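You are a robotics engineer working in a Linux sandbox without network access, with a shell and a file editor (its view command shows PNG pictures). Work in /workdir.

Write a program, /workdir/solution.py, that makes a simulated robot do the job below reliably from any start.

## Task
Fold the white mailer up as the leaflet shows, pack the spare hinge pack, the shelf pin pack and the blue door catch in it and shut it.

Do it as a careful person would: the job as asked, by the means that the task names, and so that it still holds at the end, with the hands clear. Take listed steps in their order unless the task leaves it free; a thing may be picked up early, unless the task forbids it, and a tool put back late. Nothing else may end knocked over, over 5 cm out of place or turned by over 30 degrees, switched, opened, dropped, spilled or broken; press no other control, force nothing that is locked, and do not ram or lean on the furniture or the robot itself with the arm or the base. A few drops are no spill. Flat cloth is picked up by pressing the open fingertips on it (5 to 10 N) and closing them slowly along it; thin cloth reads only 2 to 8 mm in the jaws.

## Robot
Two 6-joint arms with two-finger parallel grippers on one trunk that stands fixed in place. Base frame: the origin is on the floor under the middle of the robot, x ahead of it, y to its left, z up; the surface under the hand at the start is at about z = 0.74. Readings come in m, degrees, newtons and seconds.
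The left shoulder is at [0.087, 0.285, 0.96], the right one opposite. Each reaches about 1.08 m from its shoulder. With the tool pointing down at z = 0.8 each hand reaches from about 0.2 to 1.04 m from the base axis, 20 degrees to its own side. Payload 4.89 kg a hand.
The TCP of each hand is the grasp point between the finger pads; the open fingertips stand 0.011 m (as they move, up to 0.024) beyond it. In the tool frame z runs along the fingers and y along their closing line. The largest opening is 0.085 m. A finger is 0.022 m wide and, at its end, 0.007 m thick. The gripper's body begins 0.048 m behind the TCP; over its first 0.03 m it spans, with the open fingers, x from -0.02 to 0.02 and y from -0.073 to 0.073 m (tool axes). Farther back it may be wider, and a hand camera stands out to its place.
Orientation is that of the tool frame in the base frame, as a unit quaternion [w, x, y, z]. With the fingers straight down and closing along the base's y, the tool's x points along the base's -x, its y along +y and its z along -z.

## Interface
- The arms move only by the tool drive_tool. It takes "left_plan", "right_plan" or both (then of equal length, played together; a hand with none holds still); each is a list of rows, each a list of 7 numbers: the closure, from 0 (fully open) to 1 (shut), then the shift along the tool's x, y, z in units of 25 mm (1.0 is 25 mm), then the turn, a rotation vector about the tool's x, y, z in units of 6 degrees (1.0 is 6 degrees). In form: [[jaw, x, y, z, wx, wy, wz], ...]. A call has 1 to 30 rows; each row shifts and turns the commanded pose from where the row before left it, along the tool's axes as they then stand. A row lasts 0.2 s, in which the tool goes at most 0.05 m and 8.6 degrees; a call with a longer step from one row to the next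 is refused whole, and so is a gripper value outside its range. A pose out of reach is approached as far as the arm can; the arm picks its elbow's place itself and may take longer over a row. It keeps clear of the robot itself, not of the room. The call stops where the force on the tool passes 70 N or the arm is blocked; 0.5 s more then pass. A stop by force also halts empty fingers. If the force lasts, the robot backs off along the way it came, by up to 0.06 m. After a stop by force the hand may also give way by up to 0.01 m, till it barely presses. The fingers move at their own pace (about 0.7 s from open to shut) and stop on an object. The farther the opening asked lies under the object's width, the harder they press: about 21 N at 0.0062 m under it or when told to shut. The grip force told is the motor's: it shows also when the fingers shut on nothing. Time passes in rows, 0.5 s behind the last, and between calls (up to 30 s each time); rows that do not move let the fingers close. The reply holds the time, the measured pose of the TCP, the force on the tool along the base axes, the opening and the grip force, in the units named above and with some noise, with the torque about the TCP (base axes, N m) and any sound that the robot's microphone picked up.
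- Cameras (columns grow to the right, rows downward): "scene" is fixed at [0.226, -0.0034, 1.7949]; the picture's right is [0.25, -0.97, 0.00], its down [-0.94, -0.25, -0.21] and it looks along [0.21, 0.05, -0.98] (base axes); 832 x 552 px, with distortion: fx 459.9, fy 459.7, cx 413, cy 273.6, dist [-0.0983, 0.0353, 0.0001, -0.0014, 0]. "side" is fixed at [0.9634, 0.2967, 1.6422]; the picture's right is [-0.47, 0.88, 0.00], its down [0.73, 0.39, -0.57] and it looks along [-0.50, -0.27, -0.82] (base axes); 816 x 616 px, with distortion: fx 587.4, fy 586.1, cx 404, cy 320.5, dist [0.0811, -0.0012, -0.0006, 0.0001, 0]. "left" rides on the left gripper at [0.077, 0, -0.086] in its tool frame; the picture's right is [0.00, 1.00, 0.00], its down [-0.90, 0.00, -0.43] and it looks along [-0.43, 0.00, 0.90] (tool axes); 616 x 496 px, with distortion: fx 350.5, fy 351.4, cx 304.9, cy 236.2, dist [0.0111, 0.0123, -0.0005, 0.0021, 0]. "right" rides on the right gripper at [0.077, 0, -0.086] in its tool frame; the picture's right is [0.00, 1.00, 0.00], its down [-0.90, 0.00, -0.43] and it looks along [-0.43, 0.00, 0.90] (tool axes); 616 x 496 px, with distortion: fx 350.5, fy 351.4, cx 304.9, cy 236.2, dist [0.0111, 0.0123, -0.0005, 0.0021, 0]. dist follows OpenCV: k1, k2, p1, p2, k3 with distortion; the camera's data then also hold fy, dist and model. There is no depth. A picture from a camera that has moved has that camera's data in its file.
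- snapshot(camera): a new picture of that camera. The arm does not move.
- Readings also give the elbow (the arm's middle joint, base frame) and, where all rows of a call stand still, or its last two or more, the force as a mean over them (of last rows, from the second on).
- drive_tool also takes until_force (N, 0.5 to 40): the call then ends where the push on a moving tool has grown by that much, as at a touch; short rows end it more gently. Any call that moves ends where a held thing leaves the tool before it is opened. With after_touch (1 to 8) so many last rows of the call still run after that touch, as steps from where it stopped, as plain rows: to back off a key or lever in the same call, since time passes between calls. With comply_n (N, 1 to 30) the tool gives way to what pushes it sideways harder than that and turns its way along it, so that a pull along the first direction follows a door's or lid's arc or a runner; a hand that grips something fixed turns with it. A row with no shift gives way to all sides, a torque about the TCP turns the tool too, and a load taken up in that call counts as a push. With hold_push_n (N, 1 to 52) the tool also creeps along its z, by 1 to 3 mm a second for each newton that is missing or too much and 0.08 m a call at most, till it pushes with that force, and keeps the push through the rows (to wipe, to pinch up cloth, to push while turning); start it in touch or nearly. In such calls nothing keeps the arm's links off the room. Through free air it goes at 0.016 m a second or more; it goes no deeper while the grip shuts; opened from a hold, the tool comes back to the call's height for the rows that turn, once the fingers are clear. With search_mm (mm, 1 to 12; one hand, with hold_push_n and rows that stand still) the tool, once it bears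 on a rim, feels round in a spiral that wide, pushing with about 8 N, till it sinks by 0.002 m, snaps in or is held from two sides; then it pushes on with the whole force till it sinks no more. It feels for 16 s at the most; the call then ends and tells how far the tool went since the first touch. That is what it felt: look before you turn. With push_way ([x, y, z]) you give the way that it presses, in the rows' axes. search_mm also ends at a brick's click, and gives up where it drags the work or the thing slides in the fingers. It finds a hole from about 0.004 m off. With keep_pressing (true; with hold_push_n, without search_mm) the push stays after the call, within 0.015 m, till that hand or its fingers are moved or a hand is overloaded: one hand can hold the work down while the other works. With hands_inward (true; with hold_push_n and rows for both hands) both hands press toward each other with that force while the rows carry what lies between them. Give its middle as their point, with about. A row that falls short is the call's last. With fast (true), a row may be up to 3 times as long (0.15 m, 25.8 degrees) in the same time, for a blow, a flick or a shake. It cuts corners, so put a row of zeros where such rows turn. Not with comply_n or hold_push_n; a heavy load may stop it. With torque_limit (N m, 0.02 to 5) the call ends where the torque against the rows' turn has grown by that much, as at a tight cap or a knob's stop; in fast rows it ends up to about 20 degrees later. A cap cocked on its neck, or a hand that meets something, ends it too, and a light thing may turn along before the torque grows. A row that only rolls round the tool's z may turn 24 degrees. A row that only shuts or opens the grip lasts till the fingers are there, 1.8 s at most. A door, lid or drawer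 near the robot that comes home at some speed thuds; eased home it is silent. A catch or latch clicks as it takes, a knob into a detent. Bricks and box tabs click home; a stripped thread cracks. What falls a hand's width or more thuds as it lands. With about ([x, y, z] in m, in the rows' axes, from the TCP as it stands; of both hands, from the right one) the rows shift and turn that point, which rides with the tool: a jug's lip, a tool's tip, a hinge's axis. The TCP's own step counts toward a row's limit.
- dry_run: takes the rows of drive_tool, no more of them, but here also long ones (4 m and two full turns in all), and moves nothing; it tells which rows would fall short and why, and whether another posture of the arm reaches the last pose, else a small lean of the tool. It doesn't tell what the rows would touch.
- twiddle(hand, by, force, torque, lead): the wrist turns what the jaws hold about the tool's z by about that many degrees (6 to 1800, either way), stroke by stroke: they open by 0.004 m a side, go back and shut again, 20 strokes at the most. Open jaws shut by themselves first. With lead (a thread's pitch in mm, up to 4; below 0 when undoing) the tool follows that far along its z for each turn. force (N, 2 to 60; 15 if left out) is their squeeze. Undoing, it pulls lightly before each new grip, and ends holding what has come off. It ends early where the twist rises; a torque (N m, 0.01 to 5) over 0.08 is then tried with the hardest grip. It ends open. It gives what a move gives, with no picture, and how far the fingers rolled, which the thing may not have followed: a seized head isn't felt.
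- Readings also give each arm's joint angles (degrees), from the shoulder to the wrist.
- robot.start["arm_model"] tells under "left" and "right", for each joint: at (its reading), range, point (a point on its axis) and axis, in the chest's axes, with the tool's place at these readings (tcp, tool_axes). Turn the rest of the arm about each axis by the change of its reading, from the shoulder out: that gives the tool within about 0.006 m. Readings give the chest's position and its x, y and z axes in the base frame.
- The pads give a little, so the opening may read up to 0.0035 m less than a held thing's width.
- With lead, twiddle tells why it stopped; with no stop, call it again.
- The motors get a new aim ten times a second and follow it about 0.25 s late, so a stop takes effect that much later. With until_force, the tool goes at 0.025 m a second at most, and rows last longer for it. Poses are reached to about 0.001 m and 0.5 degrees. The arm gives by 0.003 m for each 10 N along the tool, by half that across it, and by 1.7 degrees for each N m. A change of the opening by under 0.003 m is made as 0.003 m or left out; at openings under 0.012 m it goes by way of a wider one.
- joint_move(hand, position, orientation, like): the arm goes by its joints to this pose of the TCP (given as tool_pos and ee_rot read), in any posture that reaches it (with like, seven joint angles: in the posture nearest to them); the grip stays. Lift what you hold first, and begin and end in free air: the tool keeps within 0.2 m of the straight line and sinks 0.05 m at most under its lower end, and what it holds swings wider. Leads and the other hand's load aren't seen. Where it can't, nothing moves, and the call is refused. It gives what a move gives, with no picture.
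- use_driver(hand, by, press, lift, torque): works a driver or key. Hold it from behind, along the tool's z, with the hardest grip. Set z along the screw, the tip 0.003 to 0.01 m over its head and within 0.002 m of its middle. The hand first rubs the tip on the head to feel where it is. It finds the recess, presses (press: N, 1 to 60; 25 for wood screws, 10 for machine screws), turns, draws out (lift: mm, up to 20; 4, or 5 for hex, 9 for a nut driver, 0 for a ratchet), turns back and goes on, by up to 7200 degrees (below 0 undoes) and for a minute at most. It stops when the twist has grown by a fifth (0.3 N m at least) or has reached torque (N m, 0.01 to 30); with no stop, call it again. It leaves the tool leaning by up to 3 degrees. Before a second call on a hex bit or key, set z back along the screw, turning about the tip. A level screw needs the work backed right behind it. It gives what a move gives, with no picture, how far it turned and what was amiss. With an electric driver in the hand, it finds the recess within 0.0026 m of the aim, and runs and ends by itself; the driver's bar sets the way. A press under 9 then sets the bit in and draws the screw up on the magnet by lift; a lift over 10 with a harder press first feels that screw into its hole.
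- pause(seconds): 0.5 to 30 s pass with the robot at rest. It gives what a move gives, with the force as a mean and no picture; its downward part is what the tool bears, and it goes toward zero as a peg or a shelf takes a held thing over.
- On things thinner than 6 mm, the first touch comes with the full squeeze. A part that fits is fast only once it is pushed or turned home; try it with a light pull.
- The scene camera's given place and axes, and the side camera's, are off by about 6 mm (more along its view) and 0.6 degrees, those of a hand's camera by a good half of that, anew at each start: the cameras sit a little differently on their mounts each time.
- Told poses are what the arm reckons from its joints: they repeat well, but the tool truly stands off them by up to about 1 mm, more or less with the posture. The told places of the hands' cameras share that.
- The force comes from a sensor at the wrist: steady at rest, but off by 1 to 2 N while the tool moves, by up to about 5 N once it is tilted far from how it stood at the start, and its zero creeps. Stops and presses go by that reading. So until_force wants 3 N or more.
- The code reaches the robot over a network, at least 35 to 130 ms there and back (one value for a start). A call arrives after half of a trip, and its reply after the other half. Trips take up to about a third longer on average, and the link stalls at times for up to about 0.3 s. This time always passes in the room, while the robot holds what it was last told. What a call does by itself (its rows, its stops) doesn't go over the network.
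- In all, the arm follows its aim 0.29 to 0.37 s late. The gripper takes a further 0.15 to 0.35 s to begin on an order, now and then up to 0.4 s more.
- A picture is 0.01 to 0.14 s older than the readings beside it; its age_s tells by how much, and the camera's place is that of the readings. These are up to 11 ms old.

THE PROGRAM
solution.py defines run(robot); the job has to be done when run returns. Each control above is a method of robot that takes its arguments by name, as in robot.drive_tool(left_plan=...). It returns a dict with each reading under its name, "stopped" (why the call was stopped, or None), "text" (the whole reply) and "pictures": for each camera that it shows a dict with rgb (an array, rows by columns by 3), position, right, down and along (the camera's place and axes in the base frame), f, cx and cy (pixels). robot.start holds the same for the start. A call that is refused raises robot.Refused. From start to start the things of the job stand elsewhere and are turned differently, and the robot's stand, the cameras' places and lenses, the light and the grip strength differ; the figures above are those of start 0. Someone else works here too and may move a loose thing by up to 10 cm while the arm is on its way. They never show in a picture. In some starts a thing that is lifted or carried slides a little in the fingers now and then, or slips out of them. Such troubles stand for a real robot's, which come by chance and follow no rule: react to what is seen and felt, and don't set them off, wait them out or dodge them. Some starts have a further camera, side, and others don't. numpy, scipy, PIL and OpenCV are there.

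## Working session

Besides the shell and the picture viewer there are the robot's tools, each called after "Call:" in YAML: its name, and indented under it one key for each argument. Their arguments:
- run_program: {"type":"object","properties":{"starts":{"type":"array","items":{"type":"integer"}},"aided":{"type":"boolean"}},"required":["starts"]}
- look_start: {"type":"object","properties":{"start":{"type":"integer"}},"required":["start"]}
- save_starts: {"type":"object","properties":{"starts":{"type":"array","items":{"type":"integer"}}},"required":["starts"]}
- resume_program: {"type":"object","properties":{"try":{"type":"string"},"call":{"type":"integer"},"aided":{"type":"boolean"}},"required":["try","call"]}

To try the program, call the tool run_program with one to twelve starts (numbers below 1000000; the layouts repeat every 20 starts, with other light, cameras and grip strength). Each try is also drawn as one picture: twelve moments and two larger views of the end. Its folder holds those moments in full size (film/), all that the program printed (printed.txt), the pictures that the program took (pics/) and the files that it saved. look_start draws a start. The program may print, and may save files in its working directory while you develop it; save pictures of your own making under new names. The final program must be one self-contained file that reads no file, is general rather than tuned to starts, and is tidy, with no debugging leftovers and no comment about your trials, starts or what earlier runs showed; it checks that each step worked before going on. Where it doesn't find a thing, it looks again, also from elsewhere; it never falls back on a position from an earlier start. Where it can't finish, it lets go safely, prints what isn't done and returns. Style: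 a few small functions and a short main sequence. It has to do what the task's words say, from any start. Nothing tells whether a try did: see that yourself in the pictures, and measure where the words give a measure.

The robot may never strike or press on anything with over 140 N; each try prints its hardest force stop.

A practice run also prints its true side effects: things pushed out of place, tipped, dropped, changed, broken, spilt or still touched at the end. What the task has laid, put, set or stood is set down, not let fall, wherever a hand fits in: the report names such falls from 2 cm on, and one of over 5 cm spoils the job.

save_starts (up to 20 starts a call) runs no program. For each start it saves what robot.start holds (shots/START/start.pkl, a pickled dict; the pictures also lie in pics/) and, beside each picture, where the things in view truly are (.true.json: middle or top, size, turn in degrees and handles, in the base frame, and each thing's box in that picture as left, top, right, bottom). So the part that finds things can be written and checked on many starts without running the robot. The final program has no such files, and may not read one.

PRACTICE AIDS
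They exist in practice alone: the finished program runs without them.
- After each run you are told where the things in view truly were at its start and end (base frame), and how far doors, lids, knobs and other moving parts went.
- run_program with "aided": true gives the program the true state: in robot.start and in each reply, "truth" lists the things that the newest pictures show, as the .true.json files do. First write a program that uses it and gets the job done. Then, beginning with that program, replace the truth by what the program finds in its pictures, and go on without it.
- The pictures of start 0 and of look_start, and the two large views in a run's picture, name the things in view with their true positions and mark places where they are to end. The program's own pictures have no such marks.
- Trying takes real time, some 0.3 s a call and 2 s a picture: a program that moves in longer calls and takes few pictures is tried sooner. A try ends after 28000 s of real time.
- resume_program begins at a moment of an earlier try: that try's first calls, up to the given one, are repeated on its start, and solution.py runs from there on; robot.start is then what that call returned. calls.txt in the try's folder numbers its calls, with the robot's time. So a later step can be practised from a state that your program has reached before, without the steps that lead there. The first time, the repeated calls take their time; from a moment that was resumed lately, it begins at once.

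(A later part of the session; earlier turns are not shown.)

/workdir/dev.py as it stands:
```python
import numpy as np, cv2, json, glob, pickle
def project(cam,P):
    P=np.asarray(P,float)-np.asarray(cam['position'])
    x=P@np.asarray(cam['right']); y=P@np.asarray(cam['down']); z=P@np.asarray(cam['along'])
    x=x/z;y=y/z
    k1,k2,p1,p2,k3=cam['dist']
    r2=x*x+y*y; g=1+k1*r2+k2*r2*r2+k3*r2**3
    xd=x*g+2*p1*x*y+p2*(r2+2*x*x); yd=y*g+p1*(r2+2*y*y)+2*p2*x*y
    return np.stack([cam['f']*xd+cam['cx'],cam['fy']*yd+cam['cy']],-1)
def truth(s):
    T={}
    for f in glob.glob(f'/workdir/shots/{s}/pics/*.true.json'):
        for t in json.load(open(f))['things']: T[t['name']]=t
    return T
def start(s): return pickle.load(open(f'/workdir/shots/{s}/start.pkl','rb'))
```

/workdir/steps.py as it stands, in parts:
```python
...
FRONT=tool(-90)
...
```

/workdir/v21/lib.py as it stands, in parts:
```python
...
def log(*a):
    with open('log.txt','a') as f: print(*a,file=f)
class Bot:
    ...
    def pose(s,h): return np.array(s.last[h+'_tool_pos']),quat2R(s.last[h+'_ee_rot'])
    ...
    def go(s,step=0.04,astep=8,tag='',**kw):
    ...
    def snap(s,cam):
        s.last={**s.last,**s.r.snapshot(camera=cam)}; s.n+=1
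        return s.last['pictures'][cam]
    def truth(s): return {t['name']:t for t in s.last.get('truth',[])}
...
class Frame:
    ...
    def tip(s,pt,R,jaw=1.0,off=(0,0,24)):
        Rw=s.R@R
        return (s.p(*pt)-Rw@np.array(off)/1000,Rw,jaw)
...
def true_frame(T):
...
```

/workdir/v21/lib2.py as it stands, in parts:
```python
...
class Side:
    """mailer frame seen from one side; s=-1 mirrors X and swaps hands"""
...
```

Call:
run_program:
  starts: [0,13,19]
  aided: true

```text
start 0: the program ran to its end; ended at 353 s after 185 calls; force stops 6, the hardest at 92 N; side effects: none; picture: runs/021_start0/film.png
truly, at the start (base frame, m): white mailer middle [0.435, 0.068, 0.741], turned -96.0 degrees; spare hinge pack middle [0.367, 0.415, 0.75], turned -146.0 degrees; white mailer inside top [0.439, 0.068, 0.743], turned -96.0 degrees; shelf pin pack middle [0.624, -0.235, 0.749], turned 66.0 degrees; blue door catch middle [0.368, -0.217, 0.748], turned 28.0 degrees; white mailer right lid wing middle [0.619, -0.071, 0.741], turned to 0.0 degrees (shut 90.0, open 0.0); white mailer right back ear middle [0.519, -0.075, 0.741], turned to 0.0 degrees (shut 90.0, open 0.0); white mailer left lid wing middle [0.642, 0.169, 0.741], turned to 0.0 degrees (shut 90.0, open 0.0); white mailer left back ear middle [0.545, 0.193, 0.741], turned to 0.0 degrees (shut 90.0, open 0.0); white mailer left inner wall middle [0.456, 0.276, 0.741], turned to 0.0 degrees (shut 90.0, open 0.0); top tray middle [0.55, 0.64, 0.755], turned -90.0 degrees; white mailer right inner wall middle [0.415, -0.14, 0.741], turned to 0.0 degrees (shut 90.0, open 0.0); white mailer right wall top middle [0.418, -0.106, 0.741], turned to 0.0 degrees (shut 90.0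, open 0.0); white mailer left wall top middle [0.452, 0.242, 0.741], turned to 0.0 degrees (shut 90.0, open 0.0); mailer leaflet middle [0.88, 0.112, 0.873], turned -89.0 degrees; white mailer right outer wall middle [0.422, -0.071, 0.741], turned to 0.0 degrees (shut 90.0, open 0.0)
truly, at the end (base frame, m): white mailer middle [0.512, -0.054, 0.741], turned -87.0 degrees; spare hinge pack middle [0.367, 0.415, 0.75], turned -146.0 degrees; white mailer inside top [0.516, -0.054, 0.743], turned -87.0 degrees; shelf pin pack middle [0.527, -0.091, 0.752], turned 1.0 degrees; blue door catch middle [0.467, -0.09, 0.751], turned 92.0 degrees; white mailer right inner wall middle [0.519, -0.203, 0.814], turned to 57.0 degrees (shut 90.0, open 0.0); white mailer right wall top middle [0.52, -0.214, 0.783], turned to 20.3 degrees (shut 90.0, open 0.0); white mailer right lid wing middle [0.534, -0.166, 0.852], turned to 47.3 degrees (shut 90.0, open 0.0); white mailer right front ear middle [0.422, -0.193, 0.742], turned to 0.0 degrees (shut 90.0, open 0.0); white mailer left inner wall middle [0.504, 0.127, 0.81], turned to 13.8 degrees (shut 90.0, open 0.0); white mailer left lid wing middle [0.529, 0.064, 0.856], turned to 27.8 degrees (shut 90.0, open 0.0); white mailer right outer wall middle [0.518, -0.188, 0.761], turned to 37.7 degrees (shut 90.0, open 0.0); white mailer left wall top middle [0.505, 0.106, 0.783], turned to -1.1 degrees (shut 90.0, open 0.0); white mailer left front ear middle [0.41, 0.076, 0.742], turned to 0.2 degrees (shut 90.0, open 0.0); white mailer right back ear middle [0.553, -0.158, 0.771], turned to 88.2 degrees (shut 90.0, open 0.0); white mailer left outer wall middle [0.506, 0.078, 0.761], turned to 39.0 degrees (shut 90.0, open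 0.0)
truly, parts that move: white mailer right lid wing turns from 90 (shut) to 0 (open) degrees: 0 at the start, 0 to 65.8 on the way, 47.3 at the end; white mailer right back ear turns from 90 (shut) to 0 (open) degrees: 0 at the start, -28 to 160.8 on the way, 88.2 at the end; white mailer left lid wing turns from 90 (shut) to 0 (open) degrees: 0 at the start, 0 to 57.5 on the way, 27.8 at the end; white mailer left back ear turns from 90 (shut) to 0 (open) degrees: 0 at the start, -28 to 162.2 on the way, 88.2 at the end; white mailer left inner wall turns from 90 (shut) to 0 (open) degrees: 0 at the start, 0 to 134 on the way, 13.8 at the end; white mailer right inner wall turns from 90 (shut) to 0 (open) degrees: 0 at the start, 0 to 134.6 on the way, 57 at the end; white mailer right wall top turns from 90 (shut) to 0 (open) degrees: 0 at the start, -2.2 to 57.5 on the way, 20.3 at the end; white mailer left wall top turns from 90 (shut) to 0 (open) degrees: 0 at the start, -11.7 to 13.9 on the way, -1.1 at the end

start 13: the program ran to its end; ended at 348 s after 185 calls; force stops 2, the hardest at 74 N; side effects: none; picture: runs/021_start13/film.png
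truly, at the start (base frame, m): white mailer middle [0.463, -0.03, 0.741], turned -77.0 degrees; spare hinge pack middle [0.442, 0.337, 0.75], turned 79.0 degrees; white mailer inside top [0.467, -0.029, 0.743], turned -77.0 degrees; shelf pin pack middle [0.493, -0.359, 0.749], turned -178.0 degrees; blue door catch middle [0.691, -0.301, 0.748], turned 123.0 degrees; white mailer right inner wall middle [0.509, -0.234, 0.741], turned to 0.0 degrees (shut 90.0, open 0.0); white mailer left back ear middle [0.527, 0.123, 0.741], turned to 0.0 degrees (shut 90.0, open 0.0); white mailer right wall top middle [0.501, -0.2, 0.741], turned to 0.0 degrees (shut 90.0, open 0.0); white mailer left lid wing middle [0.627, 0.131, 0.741], turned to 0.0 degrees (shut 90.0, open 0.0); white mailer left inner wall middle [0.417, 0.174, 0.741], turned to 0.0 degrees (shut 90.0, open 0.0); white mailer left wall top middle [0.424, 0.141, 0.741], turned to 0.0 degrees (shut 90.0, open 0.0); white mailer left outer wall middle [0.432, 0.107, 0.741], turned to 0.0 degrees (shut 90.0, open 0.0); white mailer right back ear middle [0.587, -0.14, 0.741], turned to 0.0 degrees (shut 90.0, open 0.0); white mailer right outer wall middle [0.493, -0.166, 0.741], turned to 0.0 degrees (shut 90.0, open 0.0); white mailer right lid wing middle [0.68, -0.104, 0.741], turned to 0.0 degrees (shut 90.0, open 0.0); white mailer back wall middle [0.558, -0.008, 0.741], turned to -0.0 degrees (shut 90.0, open 0.0)
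truly, at the end (base frame, m): white mailer middle [0.49, -0.039, 0.741], turned -28.0 degrees; spare hinge pack middle [0.414, 0.032, 0.755], turned 38.0 degrees; white mailer inside top [0.492, -0.036, 0.743], turned -28.0 degrees; shelf pin pack middle [0.529, -0.04, 0.752], turned -118.0 degrees; blue door catch middle [0.504, -0.085, 0.751], turned 151.0 degrees; white mailer right inner wall middle [0.624, -0.112, 0.816], turned to 67.7 degrees (shut 90.0, open 0.0); white mailer right wall top middle [0.63, -0.115, 0.784], turned to -0.2 degrees (shut 90.0, open 0.0); white mailer right outer wall middle [0.607, -0.102, 0.762], turned to 40.1 degrees (shut 90.0, open 0.0); white mailer right front ear middle [0.565, -0.122, 0.772], turned to 89.5 degrees (shut 90.0, open 0.0); white mailer left inner wall middle [0.306, 0.06, 0.743], turned to 0.0 degrees (shut 90.0, open 0.0); white mailer left wall top middle [0.336, 0.043, 0.742], turned to 0.4 degrees (shut 90.0, open 0.0); white mailer right back ear middle [0.655, -0.019, 0.747], turned to 0.2 degrees (shut 90.0, open 0.0); white mailer left back ear middle [0.417, 0.109, 0.747], turned to 0.0 degrees (shut 90.0, open 0.0); white mailer left outer wall middle [0.367, 0.027, 0.742], turned to 0.6 degrees (shut 90.0, open 0.0); white mailer left front ear middle [0.363, -0.019, 0.772], turned to 56.1 degrees (shut 90.0, open 0.0); white mailer left lid wing middle [0.476, 0.189, 0.763], turned to 0.3 degrees (shut 90.0, open 0.0)
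truly, parts that move: white mailer right inner wall turns from 90 (shut) to 0 (open) degrees: 0 at the start, -7.9 to 133.6 on the way, 67.7 at the end; white mailer left back ear turns from 90 (shut) to 0 (open) degrees: 0 at the start, 0 to 0.9 on the way, 0 at the end; white mailer right wall top turns from 90 (shut) to 0 (open) degrees: 0 at the start, -5.2 to 13 on the way, -0.2 at the end; white mailer left lid wing turns from 90 (shut) to 0 (open) degrees: 0 at the start, 0 to 0.3 on the way, 0.3 at the end; white mailer left inner wall turns from 90 (shut) to 0 (open) degrees: 0 at the start, -0.1 to 1.2 on the way, 0 at the end; white mailer left wall top turns from 90 (shut) to 0 (open) degrees: 0 at the start, -0.1 to 1.1 on the way, 0.4 at the end; white mailer left outer wall turns from 90 (shut) to 0 (open) degrees: 0 at the start, 0 to 1.8 on the way, 0.6 at the end; white mailer right back ear turns from 90 (shut) to 0 (open) degrees: 0 at the start, 0 to 0.2 on the way, 0.2 at the end

start 19: the program ran to its end; ended at 350 s after 183 calls; force stops 4, the hardest at 89 N; side effects: none; picture: runs/021_start19/film.png
truly, at the start (base frame, m): white mailer middle [0.555, 0.095, 0.741], turned -106.0 degrees; spare hinge pack middle [0.737, 0.363, 0.75], turned -36.0 degrees; white mailer inside top [0.559, 0.094, 0.743], turned -106.0 degrees; shelf pin pack middle [0.774, -0.231, 0.749], turned -20.0 degrees; blue door catch middle [0.435, -0.214, 0.748], turned -51.0 degrees; white mailer left front ear middle [0.5, 0.251, 0.741], turned to -0.0 degrees (shut 90.0, open 0.0); white mailer left outer wall middle [0.594, 0.229, 0.741], turned to 0.0 degrees (shut 90.0, open 0.0); white mailer left wall top middle [0.604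, 0.263, 0.741], turned to 0.0 degrees (shut 90.0, open 0.0); white mailer left inner wall middle [0.614, 0.295, 0.741], turned to 0.0 degrees (shut 90.0, open 0.0); white mailer left back ear middle [0.686, 0.197, 0.741], turned to 0.0 degrees (shut 90.0, open 0.0); white mailer front wall middle [0.461, 0.122, 0.741], turned to 0.0 degrees (shut 90.0, open 0.0); white mailer right lid wing middle [0.709, -0.076, 0.741], turned to 0.0 degrees (shut 90.0, open 0.0); white mailer right back ear middle [0.61, -0.062, 0.741], turned to 0.0 degrees (shut 90.0, open 0.0); white mailer back wall middle [0.649, 0.067, 0.741], turned to -0.0 degrees (shut 90.0, open 0.0); white mailer right inner wall middle [0.496, -0.106, 0.741], turned to 0.0 degrees (shut 90.0, open 0.0); white mailer right wall top middle [0.506, -0.073, 0.741], turned to 0.0 degrees (shut 90.0, open 0.0)
truly, at the end (base frame, m): white mailer middle [0.552, -0.172, 0.741], turned -85.0 degrees; spare hinge pack middle [0.541, 0.093, 0.75], turned -16.0 degrees; white mailer inside top [0.556, -0.172, 0.743], turned -85.0 degrees; blue door catch middle [0.506, -0.22, 0.751], turned -86.0 degrees; white mailer right inner wall middle [0.565, -0.313, 0.815], turned to 65.5 degrees (shut 90.0, open 0.0); white mailer right wall top middle [0.566, -0.329, 0.786], turned to 17.6 degrees (shut 90.0, open 0.0); white mailer right front ear middle [0.515, -0.281, 0.779], turned to 89.2 degrees (shut 90.0, open 0.0); white mailer right outer wall middle [0.564, -0.304, 0.763], turned to 41.5 degrees (shut 90.0, open 0.0); white mailer right back ear middle [0.66, -0.297, 0.75], turned to 0.0 degrees (shut 90.0, open 0.0); white mailer front wall middle [0.477, -0.179, 0.771], turned to 73.3 degrees (shut 90.0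, open 0.0); white mailer left inner wall middle [0.534, 0.017, 0.801], turned to -1.7 degrees (shut 90.0, open 0.0); white mailer right lid wing middle [0.754, -0.274, 0.774], turned to -1.3 degrees (shut 90.0, open 0.0); tray divider middle [0.467, 0.568, 0.761], turned 0.0 degrees; white mailer back wall middle [0.648, -0.163, 0.75], turned to 15.4 degrees (shut 90.0, open 0.0); white mailer left wall top middle [0.537, -0.012, 0.782], turned to -2.2 degrees (shut 90.0, open 0.0); small holder middle [0.467, 0.59, 0.747], turned -90.0 degrees
truly, parts that move: white mailer left front ear turns from 90 (shut) to 0 (open) degrees: -0 at the start, -71.9 to 171.8 on the way, 93.2 at the end; white mailer left outer wall turns from 90 (shut) to 0 (open) degrees: 0 at the start, 0 to 89.5 on the way, 37.5 at the end; white mailer left wall top turns from 90 (shut) to 0 (open) degrees: 0 at the start, -11 to 11.7 on the way, -2.2 at the end; white mailer left inner wall turns from 90 (shut) to 0 (open) degrees: 0 at the start, -4.4 to 134.7 on the way, -1.7 at the end; white mailer left back ear turns from 90 (shut) to 0 (open) degrees: 0 at the start, 0 to 1.2 on the way, 1.1 at the end; white mailer front wall turns from 90 (shut) to 0 (open) degrees: 0 at the start, 0 to 159.2 on the way, 73.3 at the end; white mailer right lid wing turns from 90 (shut) to 0 (open) degrees: 0 at the start, -9.5 to 0.2 on the way, -1.3 at the end; white mailer right back ear turns from 90 (shut) to 0 (open) degrees: 0 at the start, 0 to 0.1 on the way, 0 at the end
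```

```bash
cd /workdir; cat > lg <<'E'
#!/bin/bash
# usage: lg RUN_START [from] [to]
sed -n "${2:-1},${3:-9999}p" /workdir/runs/$1/log.txt | sed -e 's/ a=[0-9.]*//' -e 's/   ##  hold/#/' -e 's/\.0 / /g' -e 's/\]  /] /' -e 's/\. / /g' -e 's/\.\]/]/g' | cut -c1-170
E
./lg 021_start0 1 36; echo; ./lg 021_start13 1 40; echo; ./lg 021_start19 1 40
```

```text
Mon Dec 28 08:39:59 2026
[1] l t=3.6 e=0.7 F=-0.3 -0.1 0.7 w=0 
[1] r t=3.6 e=1.1 F=0.2 1 0.7 w=0 
[2] r t=4.5 e=1.8 F=0.6 -0 6.3 w=0 
[3] r t=5.5 e=1 F=4.8 -6.7 35.4 w=0 
[4] l t=7 e=12.1 F=0.8 0.4 1.2 w=0 STOP stopped in row 5 (left hand): the force on the tool passed its limit a
[5] l t=8 e=10.4 F=0.1 -0.3 0.4 w=0 STOP stopped in row 2 (left hand): the force on the tool passed its limit a
[6] l t=9.1 e=0.8 F=0.5 -1.4 3 w=0 
N -0.1 z -0.3 shift -28.4 c 0.6
[7] l t=12.2 e=0.9 F=-0.2 -0.5 -0.2 w=0 
[8] l t=13.5 e=0.5 F=0.5 -0.3 0 w=0 
# [-0  1  0] [ 1 -1] -96 0 
[10] l t=15 e=0.5 F=0 -0.1 0.5 w=0 
# [0 1 0] [ 1 -1] -96 0 
[12] l t=21.2 e=0.3 F=0.1 0.3 -0.1 w=0 
[13] l t=22.5 e=0.2 F=-0 0.2 -0.4 w=0 
# [-0  0 -0] [ 1 -1] -96 0 
[15] l t=24 e=1.2 F=0.8 -0.4 0.1 w=0 
[16] r t=25.1 e=2.6 F=-0.1 1.2 -0.3 w=0 
[17] l t=29 e=1.7 F=0.8 -3.4 5.8 w=0 
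[17] r t=29 e=1.3 F=1.4 -0.5 -0.9 w=0 
[18] r t=29.9 e=2.5 F=1.8 -0.8 2.6 w=0 
[19] r t=31 e=1.2 F=4.2 -4.9 25.8 w=0 
[20] l t=32.9 e=8.4 F=0.9 26.2 0 w=0 
N 28.1 z 1.1 shift -0.2 c 8.8
[21] l t=36 e=3.2 F=-0.8 3.7 6.4 w=0 
[22] l t=38.4 e=1.6 F=0.1 0 0.2 w=0 
[23] r t=39.5 e=22 F=1 -0.6 -0.7 w=0 
# [ 1 -1 -1] [ 0 -0] -96 0 tuck=43.0
[25] l t=44 e=1.4 F=-0.2 0.2 0.3 w=81 
[25] r t=44 e=0.7 F=1.2 -0.3 0 w=0 
[26] r t=44.9 e=3.2 F=1.2 -0.7 9.2 w=0 
[27] r t=46 e=2.9 F=2.8 -3.7 22.4 w=0 
[28] l t=48.1 e=1.4 F=0.7 2.3 3.4 w=3 
[29] l t=50.4 e=1.2 F=1.7 -0.7 -5.3 w=3 
# [ 3 -4 25] [ 0 -0] -96 0 B=53.7 lid=9.1 tuck=27.4

Mon Dec 28 08:39:59 2026
[1] l t=3.9 e=0.3 F=-0.2 -0.4 0.1 w=0 
[1] r t=3.9 e=0.6 F=-0.2 0.5 0.7 w=0 
[2] r t=4.7 e=1.9 F=-0.5 -1.2 5.8 w=0 
[3] r t=5.8 e=1.2 F=0.2 -7.6 35.9 w=0 
[4] l t=7.5 e=7.5 F=-0.4 -21 4.4 w=0 
N 20.7 z 0.1 shift -5.1 c 7.9
[5] l t=10.5 e=3.6 F=-1.5 -4.6 7.4 w=0 
[6] l t=11.8 e=1.9 F=0.7 -2.9 2.7 w=0 
# [ 1  2 45] [0 0] -78 0 F=132.1
[8] l t=13.3 e=14.8 F=-3.5 -2.6 32.4 w=0 
# [ 1  2 44] [0 0] -78 0 F=158.4 Lfe=-69.3 Rfe=-69.3
[10] l t=19.3 e=0.9 F=-0.1 -0.2 -0.2 w=0 
[11] l t=21.2 e=0.6 F=-0.4 -0.1 -0.2 w=0 
# [ 1  2 44] [0 0] -78 0 F=90.3 Lfe=-36.4 Rfe=-36.4
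[13] l t=22.8 e=0.4 F=0.2 -0 0 w=0 
[14] r t=23.8 e=16.2 F=-0.4 0.5 -0.3 w=0 
[15] l t=28.5 e=1.1 F=-0.1 0 0.3 w=0 
[15] r t=28.5 e=0.7 F=0.6 0.5 1.1 w=0 
[16] r t=29.4 e=2.1 F=0.6 -0.3 6 w=0 
[17] r t=30.4 e=1.4 F=0.8 -5.5 29.3 w=0 
[18] l t=32.3 e=8.9 F=2.1 23.2 0 w=0 
N 23.1 z 2.9 shift -0.4 c 8.6
[19] l t=36.2 e=1.1 F=-0.2 0.2 0.1 w=0 
[20] l t=37.6 e=0.8 F=-0.7 -0 0.1 w=0 
[21] r t=38.7 e=19.8 F=0.7 0.3 0 w=0 
# [1 0 0] [ 1 -0] -78 0 F=90.2 tuck=33.4
[23] l t=43.1 e=0.5 F=0.4 -0.3 -0.3 w=80 
[23] r t=43.1 e=1 F=0.6 0.4 0.7 w=0 
[24] r t=43.9 e=3.6 F=-0.6 -0.7 8.9 w=0 
[25] r t=45 e=3.3 F=-0.9 -5.3 24.5 w=0 
[26] l t=46.8 e=3.4 F=0.4 1.1 4 w=3 
[27] l t=49.1 e=1.3 F=0.7 1.6 -1.1 w=3 
# [-1 -5 24] [-0 -0] -78 0 F=90.2 B=52.8 lid=10.1 tuck=27.6 Rfe=-36.4
[28] r t=50.2 e=8.4 F=0.5 0.3 0.5 w=0 
[29] r t=51.8 e=2.1 F=-0.2 1.9 3.9 w=0 
[30] r t=52.7 e=4.5 F=-4.1 0.7 12.8 w=0 
[31] r t=53.7 e=3.2 F=-5 -3.5 36.3 w=0 
[32] l t=57.4 e=0.8 F=-0.2 0 0.6 w=85 
# [-5 -5 40] [  1 -33] -78 0 F=89.7 B=13 Lfe=-36.4 Low=0.8 Rfe=-29.9 Row=-1.3 Rwt=0.4 Riw=0.6

Mon Dec 28 08:39:54 2026
[1] l t=3.3 e=0.5 F=0.2 -0.2 0.3 w=0 
[1] r t=3.3 e=0.3 F=0.1 1.6 -1.6 w=0 
[2] r t=4.2 e=1.9 F=0.7 -1 3.7 w=0 
[3] r t=5.3 e=1.3 F=5.2 -6.2 29.6 w=0 
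[4] l t=7 e=6 F=-0.7 -18.1 7.1 w=0 
N 18 z 0.6 shift -6.8 c 6.2
[5] l t=10.1 e=3.9 F=1.4 -4 7.1 w=0 
[6] l t=11.3 e=2.3 F=0.7 -1 4.4 w=0 
# [ 9  2 45] [ 0 -1] -107 0 F=133.6
[8] l t=12.9 e=15.4 F=-0.1 -2.2 33.8 w=0 
# [ 8  3 44] [ 0 -1] -107 0 F=159.2 Lfe=-71.9 Rfe=-71.9
[10] l t=19.8 e=0.5 F=0.2 0.6 0.2 w=0 
[11] l t=20.9 e=0.4 F=0.6 0.3 -0.1 w=0 
# [ 9  3 44] [ 0 -1] -107 0 F=90.9 Lfe=-38.1 Rfe=-38.1
[13] l t=22.4 e=0.7 F=1.4 -0 0.3 w=0 
[14] r t=23.5 e=21.3 F=-0.5 1.1 -3 w=0 
[15] l t=27.4 e=1 F=1 -0.9 2.8 w=0 
[15] r t=27.4 e=1 F=1.6 -0.4 -2.6 w=0 
[16] r t=28.2 e=2.5 F=1.8 -1.1 2.8 w=0 
[17] r t=29.3 e=2.1 F=5.9 -5.7 25.2 w=0 
[18] l t=31 e=8.7 F=-0.4 28.3 -0.7 w=0 
N 29.1 z 2.8 shift -0.7 c 8.3
[19] l t=34 e=4.6 F=-0.4 3.3 4.4 w=0 
[20] l t=35.5 e=0.9 F=0.6 0.9 -0.7 w=0 
[21] r t=36.6 e=24.6 F=1.4 -0.5 -2.2 w=0 
# [ 1 -1 -2] [ 1 -0] -106 0 F=90.8 tuck=42.6
[23] l t=41 e=1.1 F=0.1 -0.1 -0.1 w=80 
[23] r t=41 e=1.2 F=0.9 -0.9 -2.5 w=0 
[24] r t=41.9 e=3.7 F=1.4 -0.7 5.9 w=0 
[25] r t=43 e=3.3 F=3.5 -4.3 22.8 w=0 
[26] l t=44.8 e=3.7 F=-0.7 5.1 2.6 w=3 
[27] l t=47.1 e=2.1 F=-3.1 2.7 -0.5 w=3 
# [ 4 -4 25] [-1 -0] -106 0 F=90.8 B=52.6 lid=11 tuck=26.8 Rfe=-38.1
[28] r t=48.2 e=12 F=0.6 -0.2 -2.6 w=0 
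[29] r t=49.9 e=2 F=0.1 0.4 1.1 w=0 
[30] r t=50.7 e=4.6 F=-1.7 0.2 9.3 w=0 
[31] r t=51.8 e=3.1 F=-1 -4 34.7 w=0 
[32] l t=55.6 e=1.3 F=0.8 0.5 0 w=85 
# [-1 -4 40] [ -0 -33] -106 0 F=90.6 B=12.8 Lfe=-33.8 Low=0.4 Rfe=-34.6 Row=-1.6 Rwt=0.5 Riw=0.8
```

```bash
cd /workdir; cat runs/021_start0/printed.txt | head; grep STOP runs/021_start0/log.txt | cut -c1-150; ./lg 021_start0 37 140 | grep -v '^\[[0-9]*\] [lr] t=[0-9.]* e=[012][. ]'
```

```text
[4]  l t=7.0 e=12.1 a=0.1 F=0.8 0.4 1.2 w=0 STOP stopped in row 5 (left hand): the force on the tool passed its limit a
[5]  l t=8.0 e=10.4 a=0.4 F=0.1 -0.3 0.4 w=0 STOP stopped in row 2 (left hand): the force on the tool passed its limit a
[122]  l t=228.9 e=36.8 a=3.5 F=-2.4 -4.3 8.0 w=36 STOP stopped in row 4 (left hand): the force on the tool passed its limit a
[123]  l t=230.4 e=41.6 a=2.4 F=-0.7 -0.8 4.7 w=29 STOP stopped in row 5 (left hand): the force on the tool passed its limit a
[124]  l t=231.8 e=47.4 a=1.8 F=-1.8 -2.1 8.1 w=16 STOP stopped in row 5 (left hand): the force on the tool passed its limit a
[125]  l t=232.9 e=44.9 a=1.1 F=0.2 -2.7 2.0 w=36 STOP stopped in row 3 (left hand): the force on the tool passed its limit a
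[163]  r t=309.9 e=2.3 a=0.1 F=-0.0 -0.4 0.5 w=41 STOP stopped in row 1 (right hand): the force on the tool changed by as muc
[170]  r t=327.1 e=4.0 a=0.2 F=0.4 -0.3 0.1 w=50 STOP stopped in row 1 (right hand): the force on the tool changed by as muc
[176]  r t=340.9 e=6.7 a=0.9 F=1.6 -2.3 4.6 w=54 STOP stopped in row 6 (right hand): the held thing left the tool; the comma
[30] r t=51.5 e=9.8 F=1.2 -0.1 0.2 w=0 
[32] r t=54.1 e=4.8 F=-2.8 1.8 12.4 w=0 
[33] r t=55.2 e=3.2 F=-2.6 -2.8 34.9 w=0 
# [-2 -4 40] [ -1 -33] -96 0 F=1.1 lid=13.7 tuck=98.6 Lfe=0.5 Row=-1.2 Rwt=0.5 Riw=0.5
# [-2 -4 41] [ -1 -33] -96 0 F=1.1 B=45.2 lid=0.6 tuck=53.6 Row=-0.4 Riw=0.5
# [-2 -4 41] [ 1 -4] -95 0 F=1.1 B=128.8 lid=1.5 tuck=53.7 Row=-1.7 Rwt=0.7 Riw=0.7
[42] l t=69.5 e=13.2 F=-0.9 6.3 32.2 w=0 
# [-2 -4 40] [ 1 -4] -95 0 F=1.1 B=148.5 lid=1.5 Lbe=-28 Rbe=-28 Rwt=-0.4 Riw=0.4
# [-1 -5 41] [ 2 -7] -94 0 B=83 lid=0.9 Lbe=-9.7 Rbe=-9.7 Riw=0.4
[47] r t=79.3 e=14.3 F=1.1 0.2 -0.6 w=0 
[49] r t=84.8 e=3.6 F=2 -1 6.7 w=0 
[50] r t=85.9 e=3.2 F=3.6 -1.1 23.2 w=0 
# [ 4 -1 25] [1 1] -94 0 F=1.1 B=72.8 lid=0.9 Lbe=162.2 Rbe=-9.7
# [ 4 -1 26] [1 1] -94 0 F=1.1 B=72.8 lid=0.9 Lfe=0.5 Lbe=92.7 Rbe=-9.7
# [ 4 -1 25] [-0  0] -94 0 F=1 B=72.8 lid=0.9 Lfe=0.5 Lbe=92.7 Rbe=-9.7
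# [ 4 -1 25] [-0  0] -94 0 F=1 B=72.8 Lfe=0.5 Lbe=92.7 Rbe=-9.7
[62] r t=109.2 e=11.5 F=0.9 0.1 -0.9 w=0 
[65] l t=117.9 e=3.6 F=-0.8 -0.5 9.8 w=0 
[66] l t=119 e=3.4 F=-1.6 -3.7 23.3 w=0 
# [-2 -4 26] [1 0] -94 0 F=1 B=73.5 lid=0.8 Lfe=0.5 Lbe=92.6 Rbe=160.5
# [-2 -4 26] [1 0] -94 0 F=1 B=73.5 lid=0.8 Lfe=0.5 Lbe=92.6 Rbe=90.1
# [-2 -3 24] [1 0] -94 0 F=1 B=73.5 lid=0.8 Lfe=0.5 Lbe=92.6 Rbe=90.1
# [-1 -4 24] [1 0] -94 0 F=1 B=73.5 Lfe=0.5 Lbe=92.6 Rbe=90.1
# [-2 -3 24] [-0  0] -94 0 F=1 B=73.5 lid=0.8 Lfe=0.5 Lbe=92.6 Rbe=90.1
# [-3 -2 25] [-1  2] -93 0 F=1 B=92 lid=6.3 tuck=53.5 Lfe=0.5 Lbe=92.6 Rbe=90.1 Rwing=6.6
# [-3 -2 26] [-1  2] -93 0 F=1 B=84 lid=1.5 Lfe=0.5 Lbe=92.6 Rbe=90.1 Rwing=1.5
[84] r t=155 e=7 F=23.3 -1.3 4.5 w=0 
N 23.3 z -0.3 shift -2.8 c 7.2
# [-6 -5 42] [1 0] -93 0 F=1 B=83.9 lid=1.5 Lbe=92.5 Rbe=90.1 Rwt=9.9 Riw=134.6 Rwing=1.5
# [-5 -5 40] [1 0] -93 0 F=1 B=83.9 lid=1.5 Lfe=0.5 Lbe=92.5 Rbe=90.1 Rwt=1.2 Riw=75.7
# [-6 -4 39] [1 0] -93 0 F=1 B=83.9 lid=1.4 Lfe=0.5 Lbe=92.5 Rbe=90.1 Row=70 Rwt=-2.2 Riw=22.8 Rwing=1.5
# [-5 -4 40] [1 0] -93 0 F=1 B=83.9 lid=1.4 Lbe=92.5 Rbe=90.1 Row=27 Rwt=1.4 Riw=68.6 Rwing=1.5
# [-5 -3 39] [1 0] -93 0 F=1 B=83.9 lid=1.4 Lfe=0.5 Lbe=92.5 Rbe=90.1 Row=90.1 Rwt=1.4 Riw=64.7 Rwing=1.5
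# [-5 -4 40] [1 0] -93 0 F=1 B=83.1 lid=1.4 Lbe=92.5 Rbe=90.1 Row=90.4 Rwt=7.2 Riw=118.2 Rwing=1.5
# [-6 -3 39] [1 0] -93 0 F=1 B=83.2 lid=1.4 Lbe=92.5 Rbe=89.9 Row=90.4 Rwt=12.7 Riw=134.6 Rwing=1.5
# [-6 -4 39] [1 0] -93 0 F=1 B=83.5 lid=1.4 Lbe=92.5 Rbe=89.9 Row=90.4 Rwt=31.9 Riw=129.4 Rwing=1.5
[]
[98] r t=183.8 e=3 F=3.1 -0.6 6.9 w=9 
# [-6 -4 39] [1 0] -93 0 F=1 B=83.7 lid=1.4 Lbe=92.5 Rbe=90 Row=90.5 Rwt=57.5 Riw=122 Rwing=1.5
[]
# [-6 -4 40] [1 0] -93 0 F=1 B=83.7 lid=1.4 Lfe=0.5 Lbe=92.5 Row=50.6 Rwt=26.8 Riw=73.4 Rwing=1.5
[103] l t=188.6 e=15.3 F=0.1 0.4 -1.3 w=0 
[106] r t=196.1 e=3.5 F=2 -1.5 8.5 w=0 
[107] r t=197.2 e=3.3 F=4.7 -3.7 23.2 w=0 
[110] l t=203.7 e=6.7 F=-23.2 -1 0.5 w=0 
N 23 z 0.4 shift -2.9 c 7.1
# [11 -7 41] [-1  0] -93 0 F=1 B=83.6 Lfe=0.5 Lbe=92.5 Low=1.3 Lwt=10.1 Liw=134 Rbe=87.6 Row=50 Riw=73.3
# [11 -7 41] [-1  0] -93 0 F=1 B=83.6 Lfe=0.5 Lbe=92.5 Low=0.9 Lwt=1.3 Liw=75.4 Rbe=87.6 Row=50 Rwt=26.8 Riw=73.3
# [11 -7 41] [0 0] -93 0 F=1 B=83.6 Lbe=92.5 Low=71.1 Lwt=-2.2 Liw=21.6 Rbe=87.6 Row=50 Rwt=26.8 Riw=73.3
```

View /workdir/runs/021_start0/pics/009_scene.png

```text
The path /workdir/runs/021_start0/pics/009_scene.png does not exist. Please provide a valid path.
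```

```bash
cd /workdir; ls runs/021_start0/pics | grep png | tr '\n' ' '; python3 - <<'E'
import cv2,json,numpy as np,sys
sys.path.insert(0,'/workdir')
import dev
from lib import *
st=dev.start(0); T=dev.truth(0); M=true_frame(T)
out=[]
for c in ('scene','side'):
    cam=st['pictures'][c]; im=cam['rgb'][:,:,::-1].copy()
    p=dev.project(cam,M.p(0,-110,0)).astype(int); x0,y0=max(0,p[0]-110),max(0,p[1]-70)
    out.append(cv2.resize(im[y0:y0+140,x0:x0+220],None,fx=3,fy=3,interpolation=cv2.INTER_CUBIC))
cv2.imwrite('pics/a.png',np.hstack(out))
E
```

```text
000_left.png 000_right.png 000_scene.png 000_side.png 011_scene.png 017_scene.png 029_scene.png 043_scene.png 048_scene.png 057_scene.png 066_scene.png 076_scene.png 086_scene.png 095_scene.png 100_scene.png 110_scene.png 115_scene.png 123_scene.png 124_right.png 139_scene.png 144_scene.png 151_scene.png 152_left.png 157_scene.png 160_scene.png 171_scene.png 174_scene.png 177_scene.png 185_scene.png 193_scene.png 203_scene.png 205_scene.png 207_scene.png 208_right.png 212_scene.png 213_side.png 
```

View /workdir/pics/a.png

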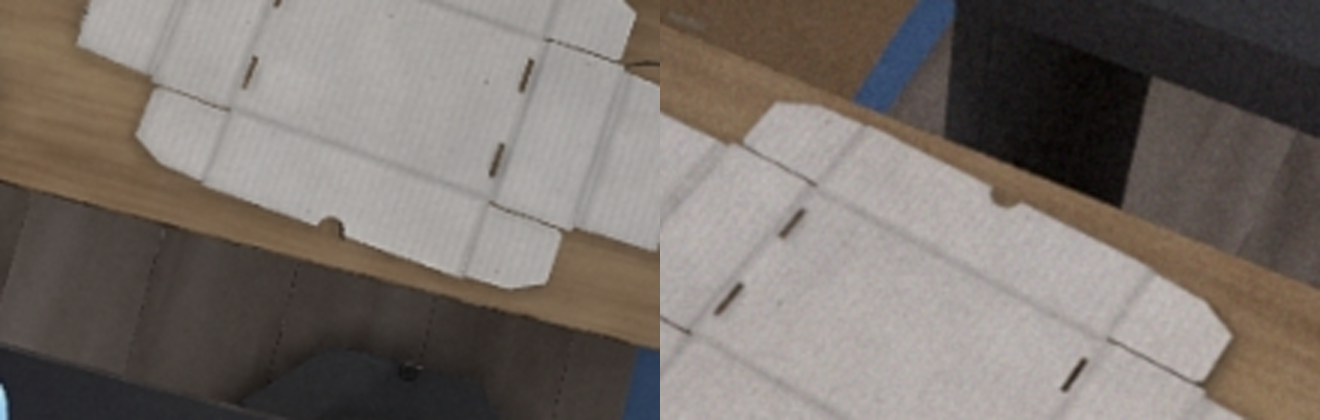

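```bash
cd /workdir
cat > solution.py <<'E'
import sys,os,time
sys.path.insert(0,'/workdir')
from steps import *
def run(robot):
    b=Bot(robot); T=b.truth(); M0=true_frame(T); b.M=Frame(0.30,0.0,-90); S=Side(b,-1)
    log(M0.p(-30,-129.4,0))
    for X,z in ((260,-0.8),(270,0.3)):
        P=lambda y,z:S.pose((X,y,z),FRONT,0,(-11,0))
        S.go([P(-10,60),P(-10,6)]); S.go([P(-10,z),P(-10,z)])
        for y in (-4,2,8,14,20):
            r=S.go([P(y-3,z),P(y,z)]); log(S.tip((-11,0)).round(1))
            if r['stopped']: log(r['stopped'])
        S.go([P(20,60)])
    b.M=M0
    P=lambda y,z:S.pose((30,y,z),FRONT,0,(-11,0))
    S.go([P(-150,70),P(-148,10)])
    r=S.go([P(-136.4,4),P(-135.4,-0.8),P(-125.4,-0.8),P(-116.4,-0.8),P(-116.4,-0.8)],step=0.03); log(r['text']); b.snap('left'); b.snap('scene')
E
python3 mock.py 0
```

```text
MOCK call 10 row 0 left q [  4.   3. 161. 165.  90.   4.] err 0.0 jump 3
start 0 ok; calls 20 time 24
```

Call:
run_program:
  starts: [0]
  aided: true

```text
start 0: the program ran to its end; ended at 23 s after 20 calls; force stops 0; side effects: none; picture: runs/022_start0/film.png
truly, at the start (base frame, m): white mailer middle [0.435, 0.068, 0.741], turned -96.0 degrees; spare hinge pack middle [0.367, 0.415, 0.75], turned -146.0 degrees; white mailer inside top [0.439, 0.068, 0.743], turned -96.0 degrees; shelf pin pack middle [0.624, -0.235, 0.749], turned 66.0 degrees; blue door catch middle [0.368, -0.217, 0.748], turned 28.0 degrees; white mailer right lid wing middle [0.619, -0.071, 0.741], turned to 0.0 degrees (shut 90.0, open 0.0); white mailer right back ear middle [0.519, -0.075, 0.741], turned to 0.0 degrees (shut 90.0, open 0.0); white mailer left lid wing middle [0.642, 0.169, 0.741], turned to 0.0 degrees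 (shut 90.0, open 0.0); white mailer left back ear middle [0.545, 0.193, 0.741], turned to 0.0 degrees (shut 90.0, open 0.0); white mailer left inner wall middle [0.456, 0.276, 0.741], turned to 0.0 degrees (shut 90.0, open 0.0); top tray middle [0.55, 0.64, 0.755], turned -90.0 degrees; white mailer right inner wall middle [0.415, -0.14, 0.741], turned to 0.0 degrees (shut 90.0, open 0.0); white mailer right wall top middle [0.418, -0.106, 0.741], turned to 0.0 degrees (shut 90.0, open 0.0); white mailer left wall top middle [0.452, 0.242, 0.741], turned to 0.0 degrees (shut 90.0, open 0.0); mailer leaflet middle [0.88, 0.112, 0.873], turned -89.0 degrees; white mailer right outer wall middle [0.422, -0.071, 0.741], turned to 0.0 degrees (shut 90.0, open 0.0)
truly, at the end (base frame, m): white mailer middle [0.435, 0.068, 0.741], turned -96.0 degrees; spare hinge pack middle [0.367, 0.415, 0.75], turned -146.0 degrees; white mailer inside top [0.439, 0.068, 0.743], turned -96.0 degrees; shelf pin pack middle [0.624, -0.235, 0.749], turned 66.0 degrees; blue door catch middle [0.368, -0.217, 0.748], turned 28.0 degrees; white mailer front wall middle [0.338, 0.078, 0.741], turned to 0.0 degrees (shut 90.0, open 0.0); white mailer left front ear middle [0.352, 0.212, 0.741], turned to -0.0 degrees (shut 90.0, open 0.0); white mailer right front ear middle [0.326, -0.057, 0.741], turned to -0.0 degrees (shut 90.0, open 0.0); white mailer left outer wall middle [0.449, 0.207, 0.741], turned to 0.0 degrees (shut 90.0, open 0.0); white mailer left wall top middle [0.452, 0.242, 0.741], turned to 0.0 degrees (shut 90.0, open 0.0); white mailer right outer wall middle [0.422, -0.071, 0.741], turned to 0.0 degrees (shut 90.0, open 0.0); white mailer left inner wall middle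 [0.456, 0.276, 0.741], turned to 0.0 degrees (shut 90.0, open 0.0); white mailer back wall middle [0.533, 0.059, 0.741], turned to -0.0 degrees (shut 90.0, open 0.0); white mailer right wall top middle [0.418, -0.106, 0.741], turned to 0.0 degrees (shut 90.0, open 0.0); white mailer left back ear middle [0.545, 0.193, 0.741], turned to 0.0 degrees (shut 90.0, open 0.0); white mailer right inner wall middle [0.415, -0.14, 0.741], turned to 0.0 degrees (shut 90.0, open 0.0)
truly, parts that move: white mailer right lid wing turns from 90 (shut) to 0 (open) degrees: 0 at the start, 0 to 0 on the way, 0 at the end; white mailer right back ear turns from 90 (shut) to 0 (open) degrees: 0 at the start, 0 to 0 on the way, 0 at the end; white mailer left lid wing turns from 90 (shut) to 0 (open) degrees: 0 at the start, 0 to 0 on the way, 0 at the end; white mailer left back ear turns from 90 (shut) to 0 (open) degrees: 0 at the start, 0 to 0 on the way, 0 at the end; white mailer left inner wall turns from 90 (shut) to 0 (open) degrees: 0 at the start, 0 to 0 on the way, 0 at the end; white mailer right inner wall turns from 90 (shut) to 0 (open) degrees: 0 at the start, 0 to 0 on the way, 0 at the end; white mailer right wall top turns from 90 (shut) to 0 (open) degrees: 0 at the start, 0 to 0 on the way, 0 at the end; white mailer left wall top turns from 90 (shut) to 0 (open) degrees: 0 at the start, 0 to 0 on the way, 0 at the end
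```

```bash
cd /workdir; cut -c1-400 runs/022_start0/log.txt | head -50
```

```text
[0.30964693 0.11054839 0.74      ]
[1]  l t=3.4 e=6.6 a=0.2 F=-0.1 -0.1 0.7 w=0 
[2]  l t=4.2 e=12.5 a=0.2 F=0.2 -0.2 0.6 w=0 
[3]  l t=5.3 e=12.6 a=0.2 F=0.3 -0.4 0.1 w=0 
[260.3  -3.4  11.8]
[4]  l t=6.4 e=12.6 a=0.2 F=-0.2 -0.8 0.3 w=0 
[260.    1.8  11.8]
[5]  l t=7.5 e=12.6 a=0.2 F=-0.0 -0.5 0.3 w=0 
[260.3   7.5  11.8]
[6]  l t=8.6 e=12.6 a=0.2 F=0.1 -0.9 0.1 w=0 
[260.   13.8  11.8]
[7]  l t=9.7 e=12.6 a=0.2 F=0.1 -0.7 0.0 w=0 
[260.3  19.7  11.8]
[8]  l t=10.8 e=12.8 a=0.3 F=-0.3 -0.3 -0.5 w=0 
[9]  l t=12.1 e=26.2 a=0.2 F=0.1 -0.3 0.5 w=0 
[10]  l t=13.0 e=31.9 a=0.2 F=-0.2 -0.4 0.5 w=0 
[11]  l t=14.1 e=31.0 a=0.2 F=-0.1 -1.1 0.5 w=0 
[270.1  -3.9  31.3]
[12]  l t=15.2 e=31.0 a=0.2 F=0.1 -0.9 0.3 w=0 
[270.4   2.1  31.3]
[13]  l t=16.3 e=31.3 a=0.2 F=0.1 -0.5 0.0 w=0 
[270.1   8.1  31.6]
[14]  l t=17.4 e=31.1 a=0.2 F=0.2 -0.8 0.0 w=0 
[270.6  14.1  31.4]
[15]  l t=18.5 e=31.1 a=0.2 F=0.1 -0.6 0.1 w=0 
[270.2  20.2  31.4]
[16]  l t=19.6 e=31.0 a=0.2 F=-0.0 -0.2 -0.2 w=0 
[17]  l t=21.5 e=31.6 a=0.3 F=-0.3 -0.0 0.4 w=0 
[18]  l t=23.1 e=31.5 a=0.3 F=0.2 -0.6 0.0 w=0 
clock: 23.1
left_tool_pos: [0.312, 0.1104, 0.7947]
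left_ee_rot: [-0.002, 0.047, 0.999, 0.001]
left_contact_force: [-0.6, -0.1, 0.0]
left_moment: [0.02, -0.09, 0.0]
left_gripper_width: 0.0
left_grasp_force: 16.9
left_joint angles: [31.2, 11.1, 0.0, 139.1, 150.0, 90.0, 25.9]
left_elbow: [0.126, 0.3717, 1.3771]
right_tool_pos: [0.6429, -0.2306, 1.0645]
right_ee_rot: [0.0, 0.0, 1.0, 0.0]
right_contact_force: [-0.5, 0.0, -0.4]
right_moment: [-0.01, -0.05, 0.0]
right_gripper_width: 0.0853
right_grasp_force: 0.0
right_joint angles: [5.4, 15.2, 0.0, 84.1, 99.3, 90.0, 5.4]
right_elbow: [0.1701, -0.4031, 1.3699]
left joints allow a turn about the tool's z of: [200.0, -150.0]
chest position: [0.0001, 0.0001, 0.9599]
chest axes: [[1.0, 0.0, 0.0], [0.0, 1.0, 0.0], [0.0, 0.0, 1.0]]
```

```bash
cd /workdir
cat > solution.py <<'E'
import sys,os,time
sys.path.insert(0,'/workdir')
from steps import *
def run(robot):
    b=Bot(robot); T=b.truth(); M0=true_frame(T); b.M=Frame(0.30,0.0,-90); S=Side(b,-1)
    S.go(None,[(b.cmd['right'][0]+[0,-0.25,0.05],None)])
    for X,z in ((-160,-0.8),):
        P=lambda y,z:S.pose((X,y,z),FRONT,0,(-11,0))
        S.go([P(0,60),P(0,6)]); S.go([P(0,z),P(0,z)])
        for y in (6,12,18,24):
            r=S.go([P(y-3,z),P(y,z)]); log(S.tip((-11,0)).round(1))
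            if r['stopped']: log(r['stopped'])
        S.go([P(20,60)])
    b.M=M0
    P=lambda y,z:S.pose((30,y,z),FRONT,0,(-11,0))
    S.go([P(-150,70),P(-148,10)])
    r=S.go([P(-136.4,4),P(-135.4,-0.8),P(-125.4,-0.8),P(-116.4,-0.8),P(-116.4,-0.8)],step=0.03); log(r['stopped']); b.snap('left'); b.snap('scene')
E
python3 mock.py 0
```

```text
start 0 ok; calls 12 time 17
```

Call:
run_program:
  starts: [0]
  aided: true

```text
start 0: the program ran to its end; ended at 17 s after 12 calls; force stops 1, the hardest at 70 N; side effects: none; picture: runs/023_start0/film.png
truly, at the start (base frame, m): white mailer middle [0.435, 0.068, 0.741], turned -96.0 degrees; spare hinge pack middle [0.367, 0.415, 0.75], turned -146.0 degrees; white mailer inside top [0.439, 0.068, 0.743], turned -96.0 degrees; shelf pin pack middle [0.624, -0.235, 0.749], turned 66.0 degrees; blue door catch middle [0.368, -0.217, 0.748], turned 28.0 degrees; white mailer right lid wing middle [0.619, -0.071, 0.741], turned to 0.0 degrees (shut 90.0, open 0.0); white mailer right back ear middle [0.519, -0.075, 0.741], turned to 0.0 degrees (shut 90.0, open 0.0); white mailer left lid wing middle [0.642, 0.169, 0.741], turned to 0.0 degrees (shut 90.0, open 0.0); white mailer left back ear middle [0.545, 0.193, 0.741], turned to 0.0 degrees (shut 90.0, open 0.0); white mailer left inner wall middle [0.456, 0.276, 0.741], turned to 0.0 degrees (shut 90.0, open 0.0); top tray middle [0.55, 0.64, 0.755], turned -90.0 degrees; white mailer right inner wall middle [0.415, -0.14, 0.741], turned to 0.0 degrees (shut 90.0, open 0.0); white mailer right wall top middle [0.418, -0.106, 0.741], turned to 0.0 degrees (shut 90.0, open 0.0); white mailer left wall top middle [0.452, 0.242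, 0.741], turned to 0.0 degrees (shut 90.0, open 0.0); mailer leaflet middle [0.88, 0.112, 0.873], turned -89.0 degrees; white mailer right outer wall middle [0.422, -0.071, 0.741], turned to 0.0 degrees (shut 90.0, open 0.0)
truly, at the end (base frame, m): white mailer middle [0.445, 0.066, 0.742], turned -96.0 degrees; spare hinge pack middle [0.367, 0.415, 0.75], turned -146.0 degrees; white mailer inside top [0.449, 0.066, 0.743], turned -96.0 degrees; shelf pin pack middle [0.624, -0.235, 0.749], turned 66.0 degrees; blue door catch middle [0.368, -0.217, 0.748], turned 28.0 degrees; white mailer front wall middle [0.348, 0.076, 0.742], turned to -0.0 degrees (shut 90.0, open 0.0); white mailer left front ear middle [0.362, 0.21, 0.742], turned to 0.0 degrees (shut 90.0, open 0.0); white mailer right front ear middle [0.335, -0.058, 0.742], turned to 0.0 degrees (shut 90.0, open 0.0); white mailer left outer wall middle [0.459, 0.206, 0.742], turned to -0.0 degrees (shut 90.0, open 0.0); white mailer left wall top middle [0.463, 0.24, 0.742], turned to 0.0 degrees (shut 90.0, open 0.0); white mailer right outer wall middle [0.431, -0.073, 0.742], turned to -0.0 degrees (shut 90.0, open 0.0); white mailer left inner wall middle [0.466, 0.275, 0.742], turned to 0.0 degrees (shut 90.0, open 0.0); white mailer back wall middle [0.543, 0.056, 0.742], turned to 0.0 degrees (shut 90.0, open 0.0); white mailer right wall top middle [0.427, -0.107, 0.742], turned to 0.0 degrees (shut 90.0, open 0.0); white mailer left back ear middle [0.555, 0.191, 0.742], turned to 0.0 degrees (shut 90.0, open 0.0); white mailer right inner wall middle [0.424, -0.142, 0.742], turned to 0.0 degrees (shut 90.0, open 0.0)
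truly, parts that move: white mailer right lid wing turns from 90 (shut) to 0 (open) degrees: 0 at the start, 0 to 0 on the way, 0 at the end; white mailer right back ear turns from 90 (shut) to 0 (open) degrees: 0 at the start, 0 to 0 on the way, 0 at the end; white mailer left lid wing turns from 90 (shut) to 0 (open) degrees: 0 at the start, 0 to 0 on the way, 0 at the end; white mailer left back ear turns from 90 (shut) to 0 (open) degrees: 0 at the start, 0 to 0 on the way, 0 at the end; white mailer left inner wall turns from 90 (shut) to 0 (open) degrees: 0 at the start, 0 to 0 on the way, 0 at the end; white mailer right inner wall turns from 90 (shut) to 0 (open) degrees: 0 at the start, 0 to 0 on the way, 0 at the end; white mailer right wall top turns from 90 (shut) to 0 (open) degrees: 0 at the start, 0 to 0 on the way, 0 at the end; white mailer left wall top turns from 90 (shut) to 0 (open) degrees: 0 at the start, 0 to 0 on the way, 0 at the end
```

```bash
cd /workdir; cut -c1-400 runs/023_start0/log.txt | head -50
```

```text
[1]  r t=1.9 e=0.4 a=0.2 F=-0.4 0.0 0.0 w=85 
[2]  l t=6.5 e=1.4 a=0.1 F=-0.0 -0.4 0.5 w=0 
[3]  l t=7.5 e=1.2 a=0.2 F=-0.8 -0.4 4.5 w=0 
[4]  l t=8.7 e=1.9 a=0.0 F=-0.4 -3.0 3.6 w=0 
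[-159.     4.5   -0.2]
[5]  l t=9.8 e=1.8 a=0.0 F=-0.3 -2.9 3.9 w=0 
[-158.7   10.9   -0.3]
[6]  l t=10.8 e=1.6 a=0.0 F=-0.8 -1.8 2.9 w=0 
[-159.1   16.8   -0.2]
[7]  l t=11.9 e=1.9 a=0.1 F=0.2 -2.2 3.1 w=0 
[-159.2   22.4   -0.2]
[8]  l t=13.0 e=0.9 a=0.3 F=-0.2 -0.2 -0.2 w=0 
[9]  l t=15.5 e=1.3 a=0.3 F=0.2 0.0 0.1 w=0 
[10]  l t=17.2 e=3.6 a=0.2 F=-0.6 -1.5 3.1 w=0 STOP stopped in row 5 (left hand): the force on the tool passed its limit a
stopped in row 5 (left hand): the force on the tool passed its limit at 70 N (the readings are from after the stop); the commanded pose is now the measured one
```

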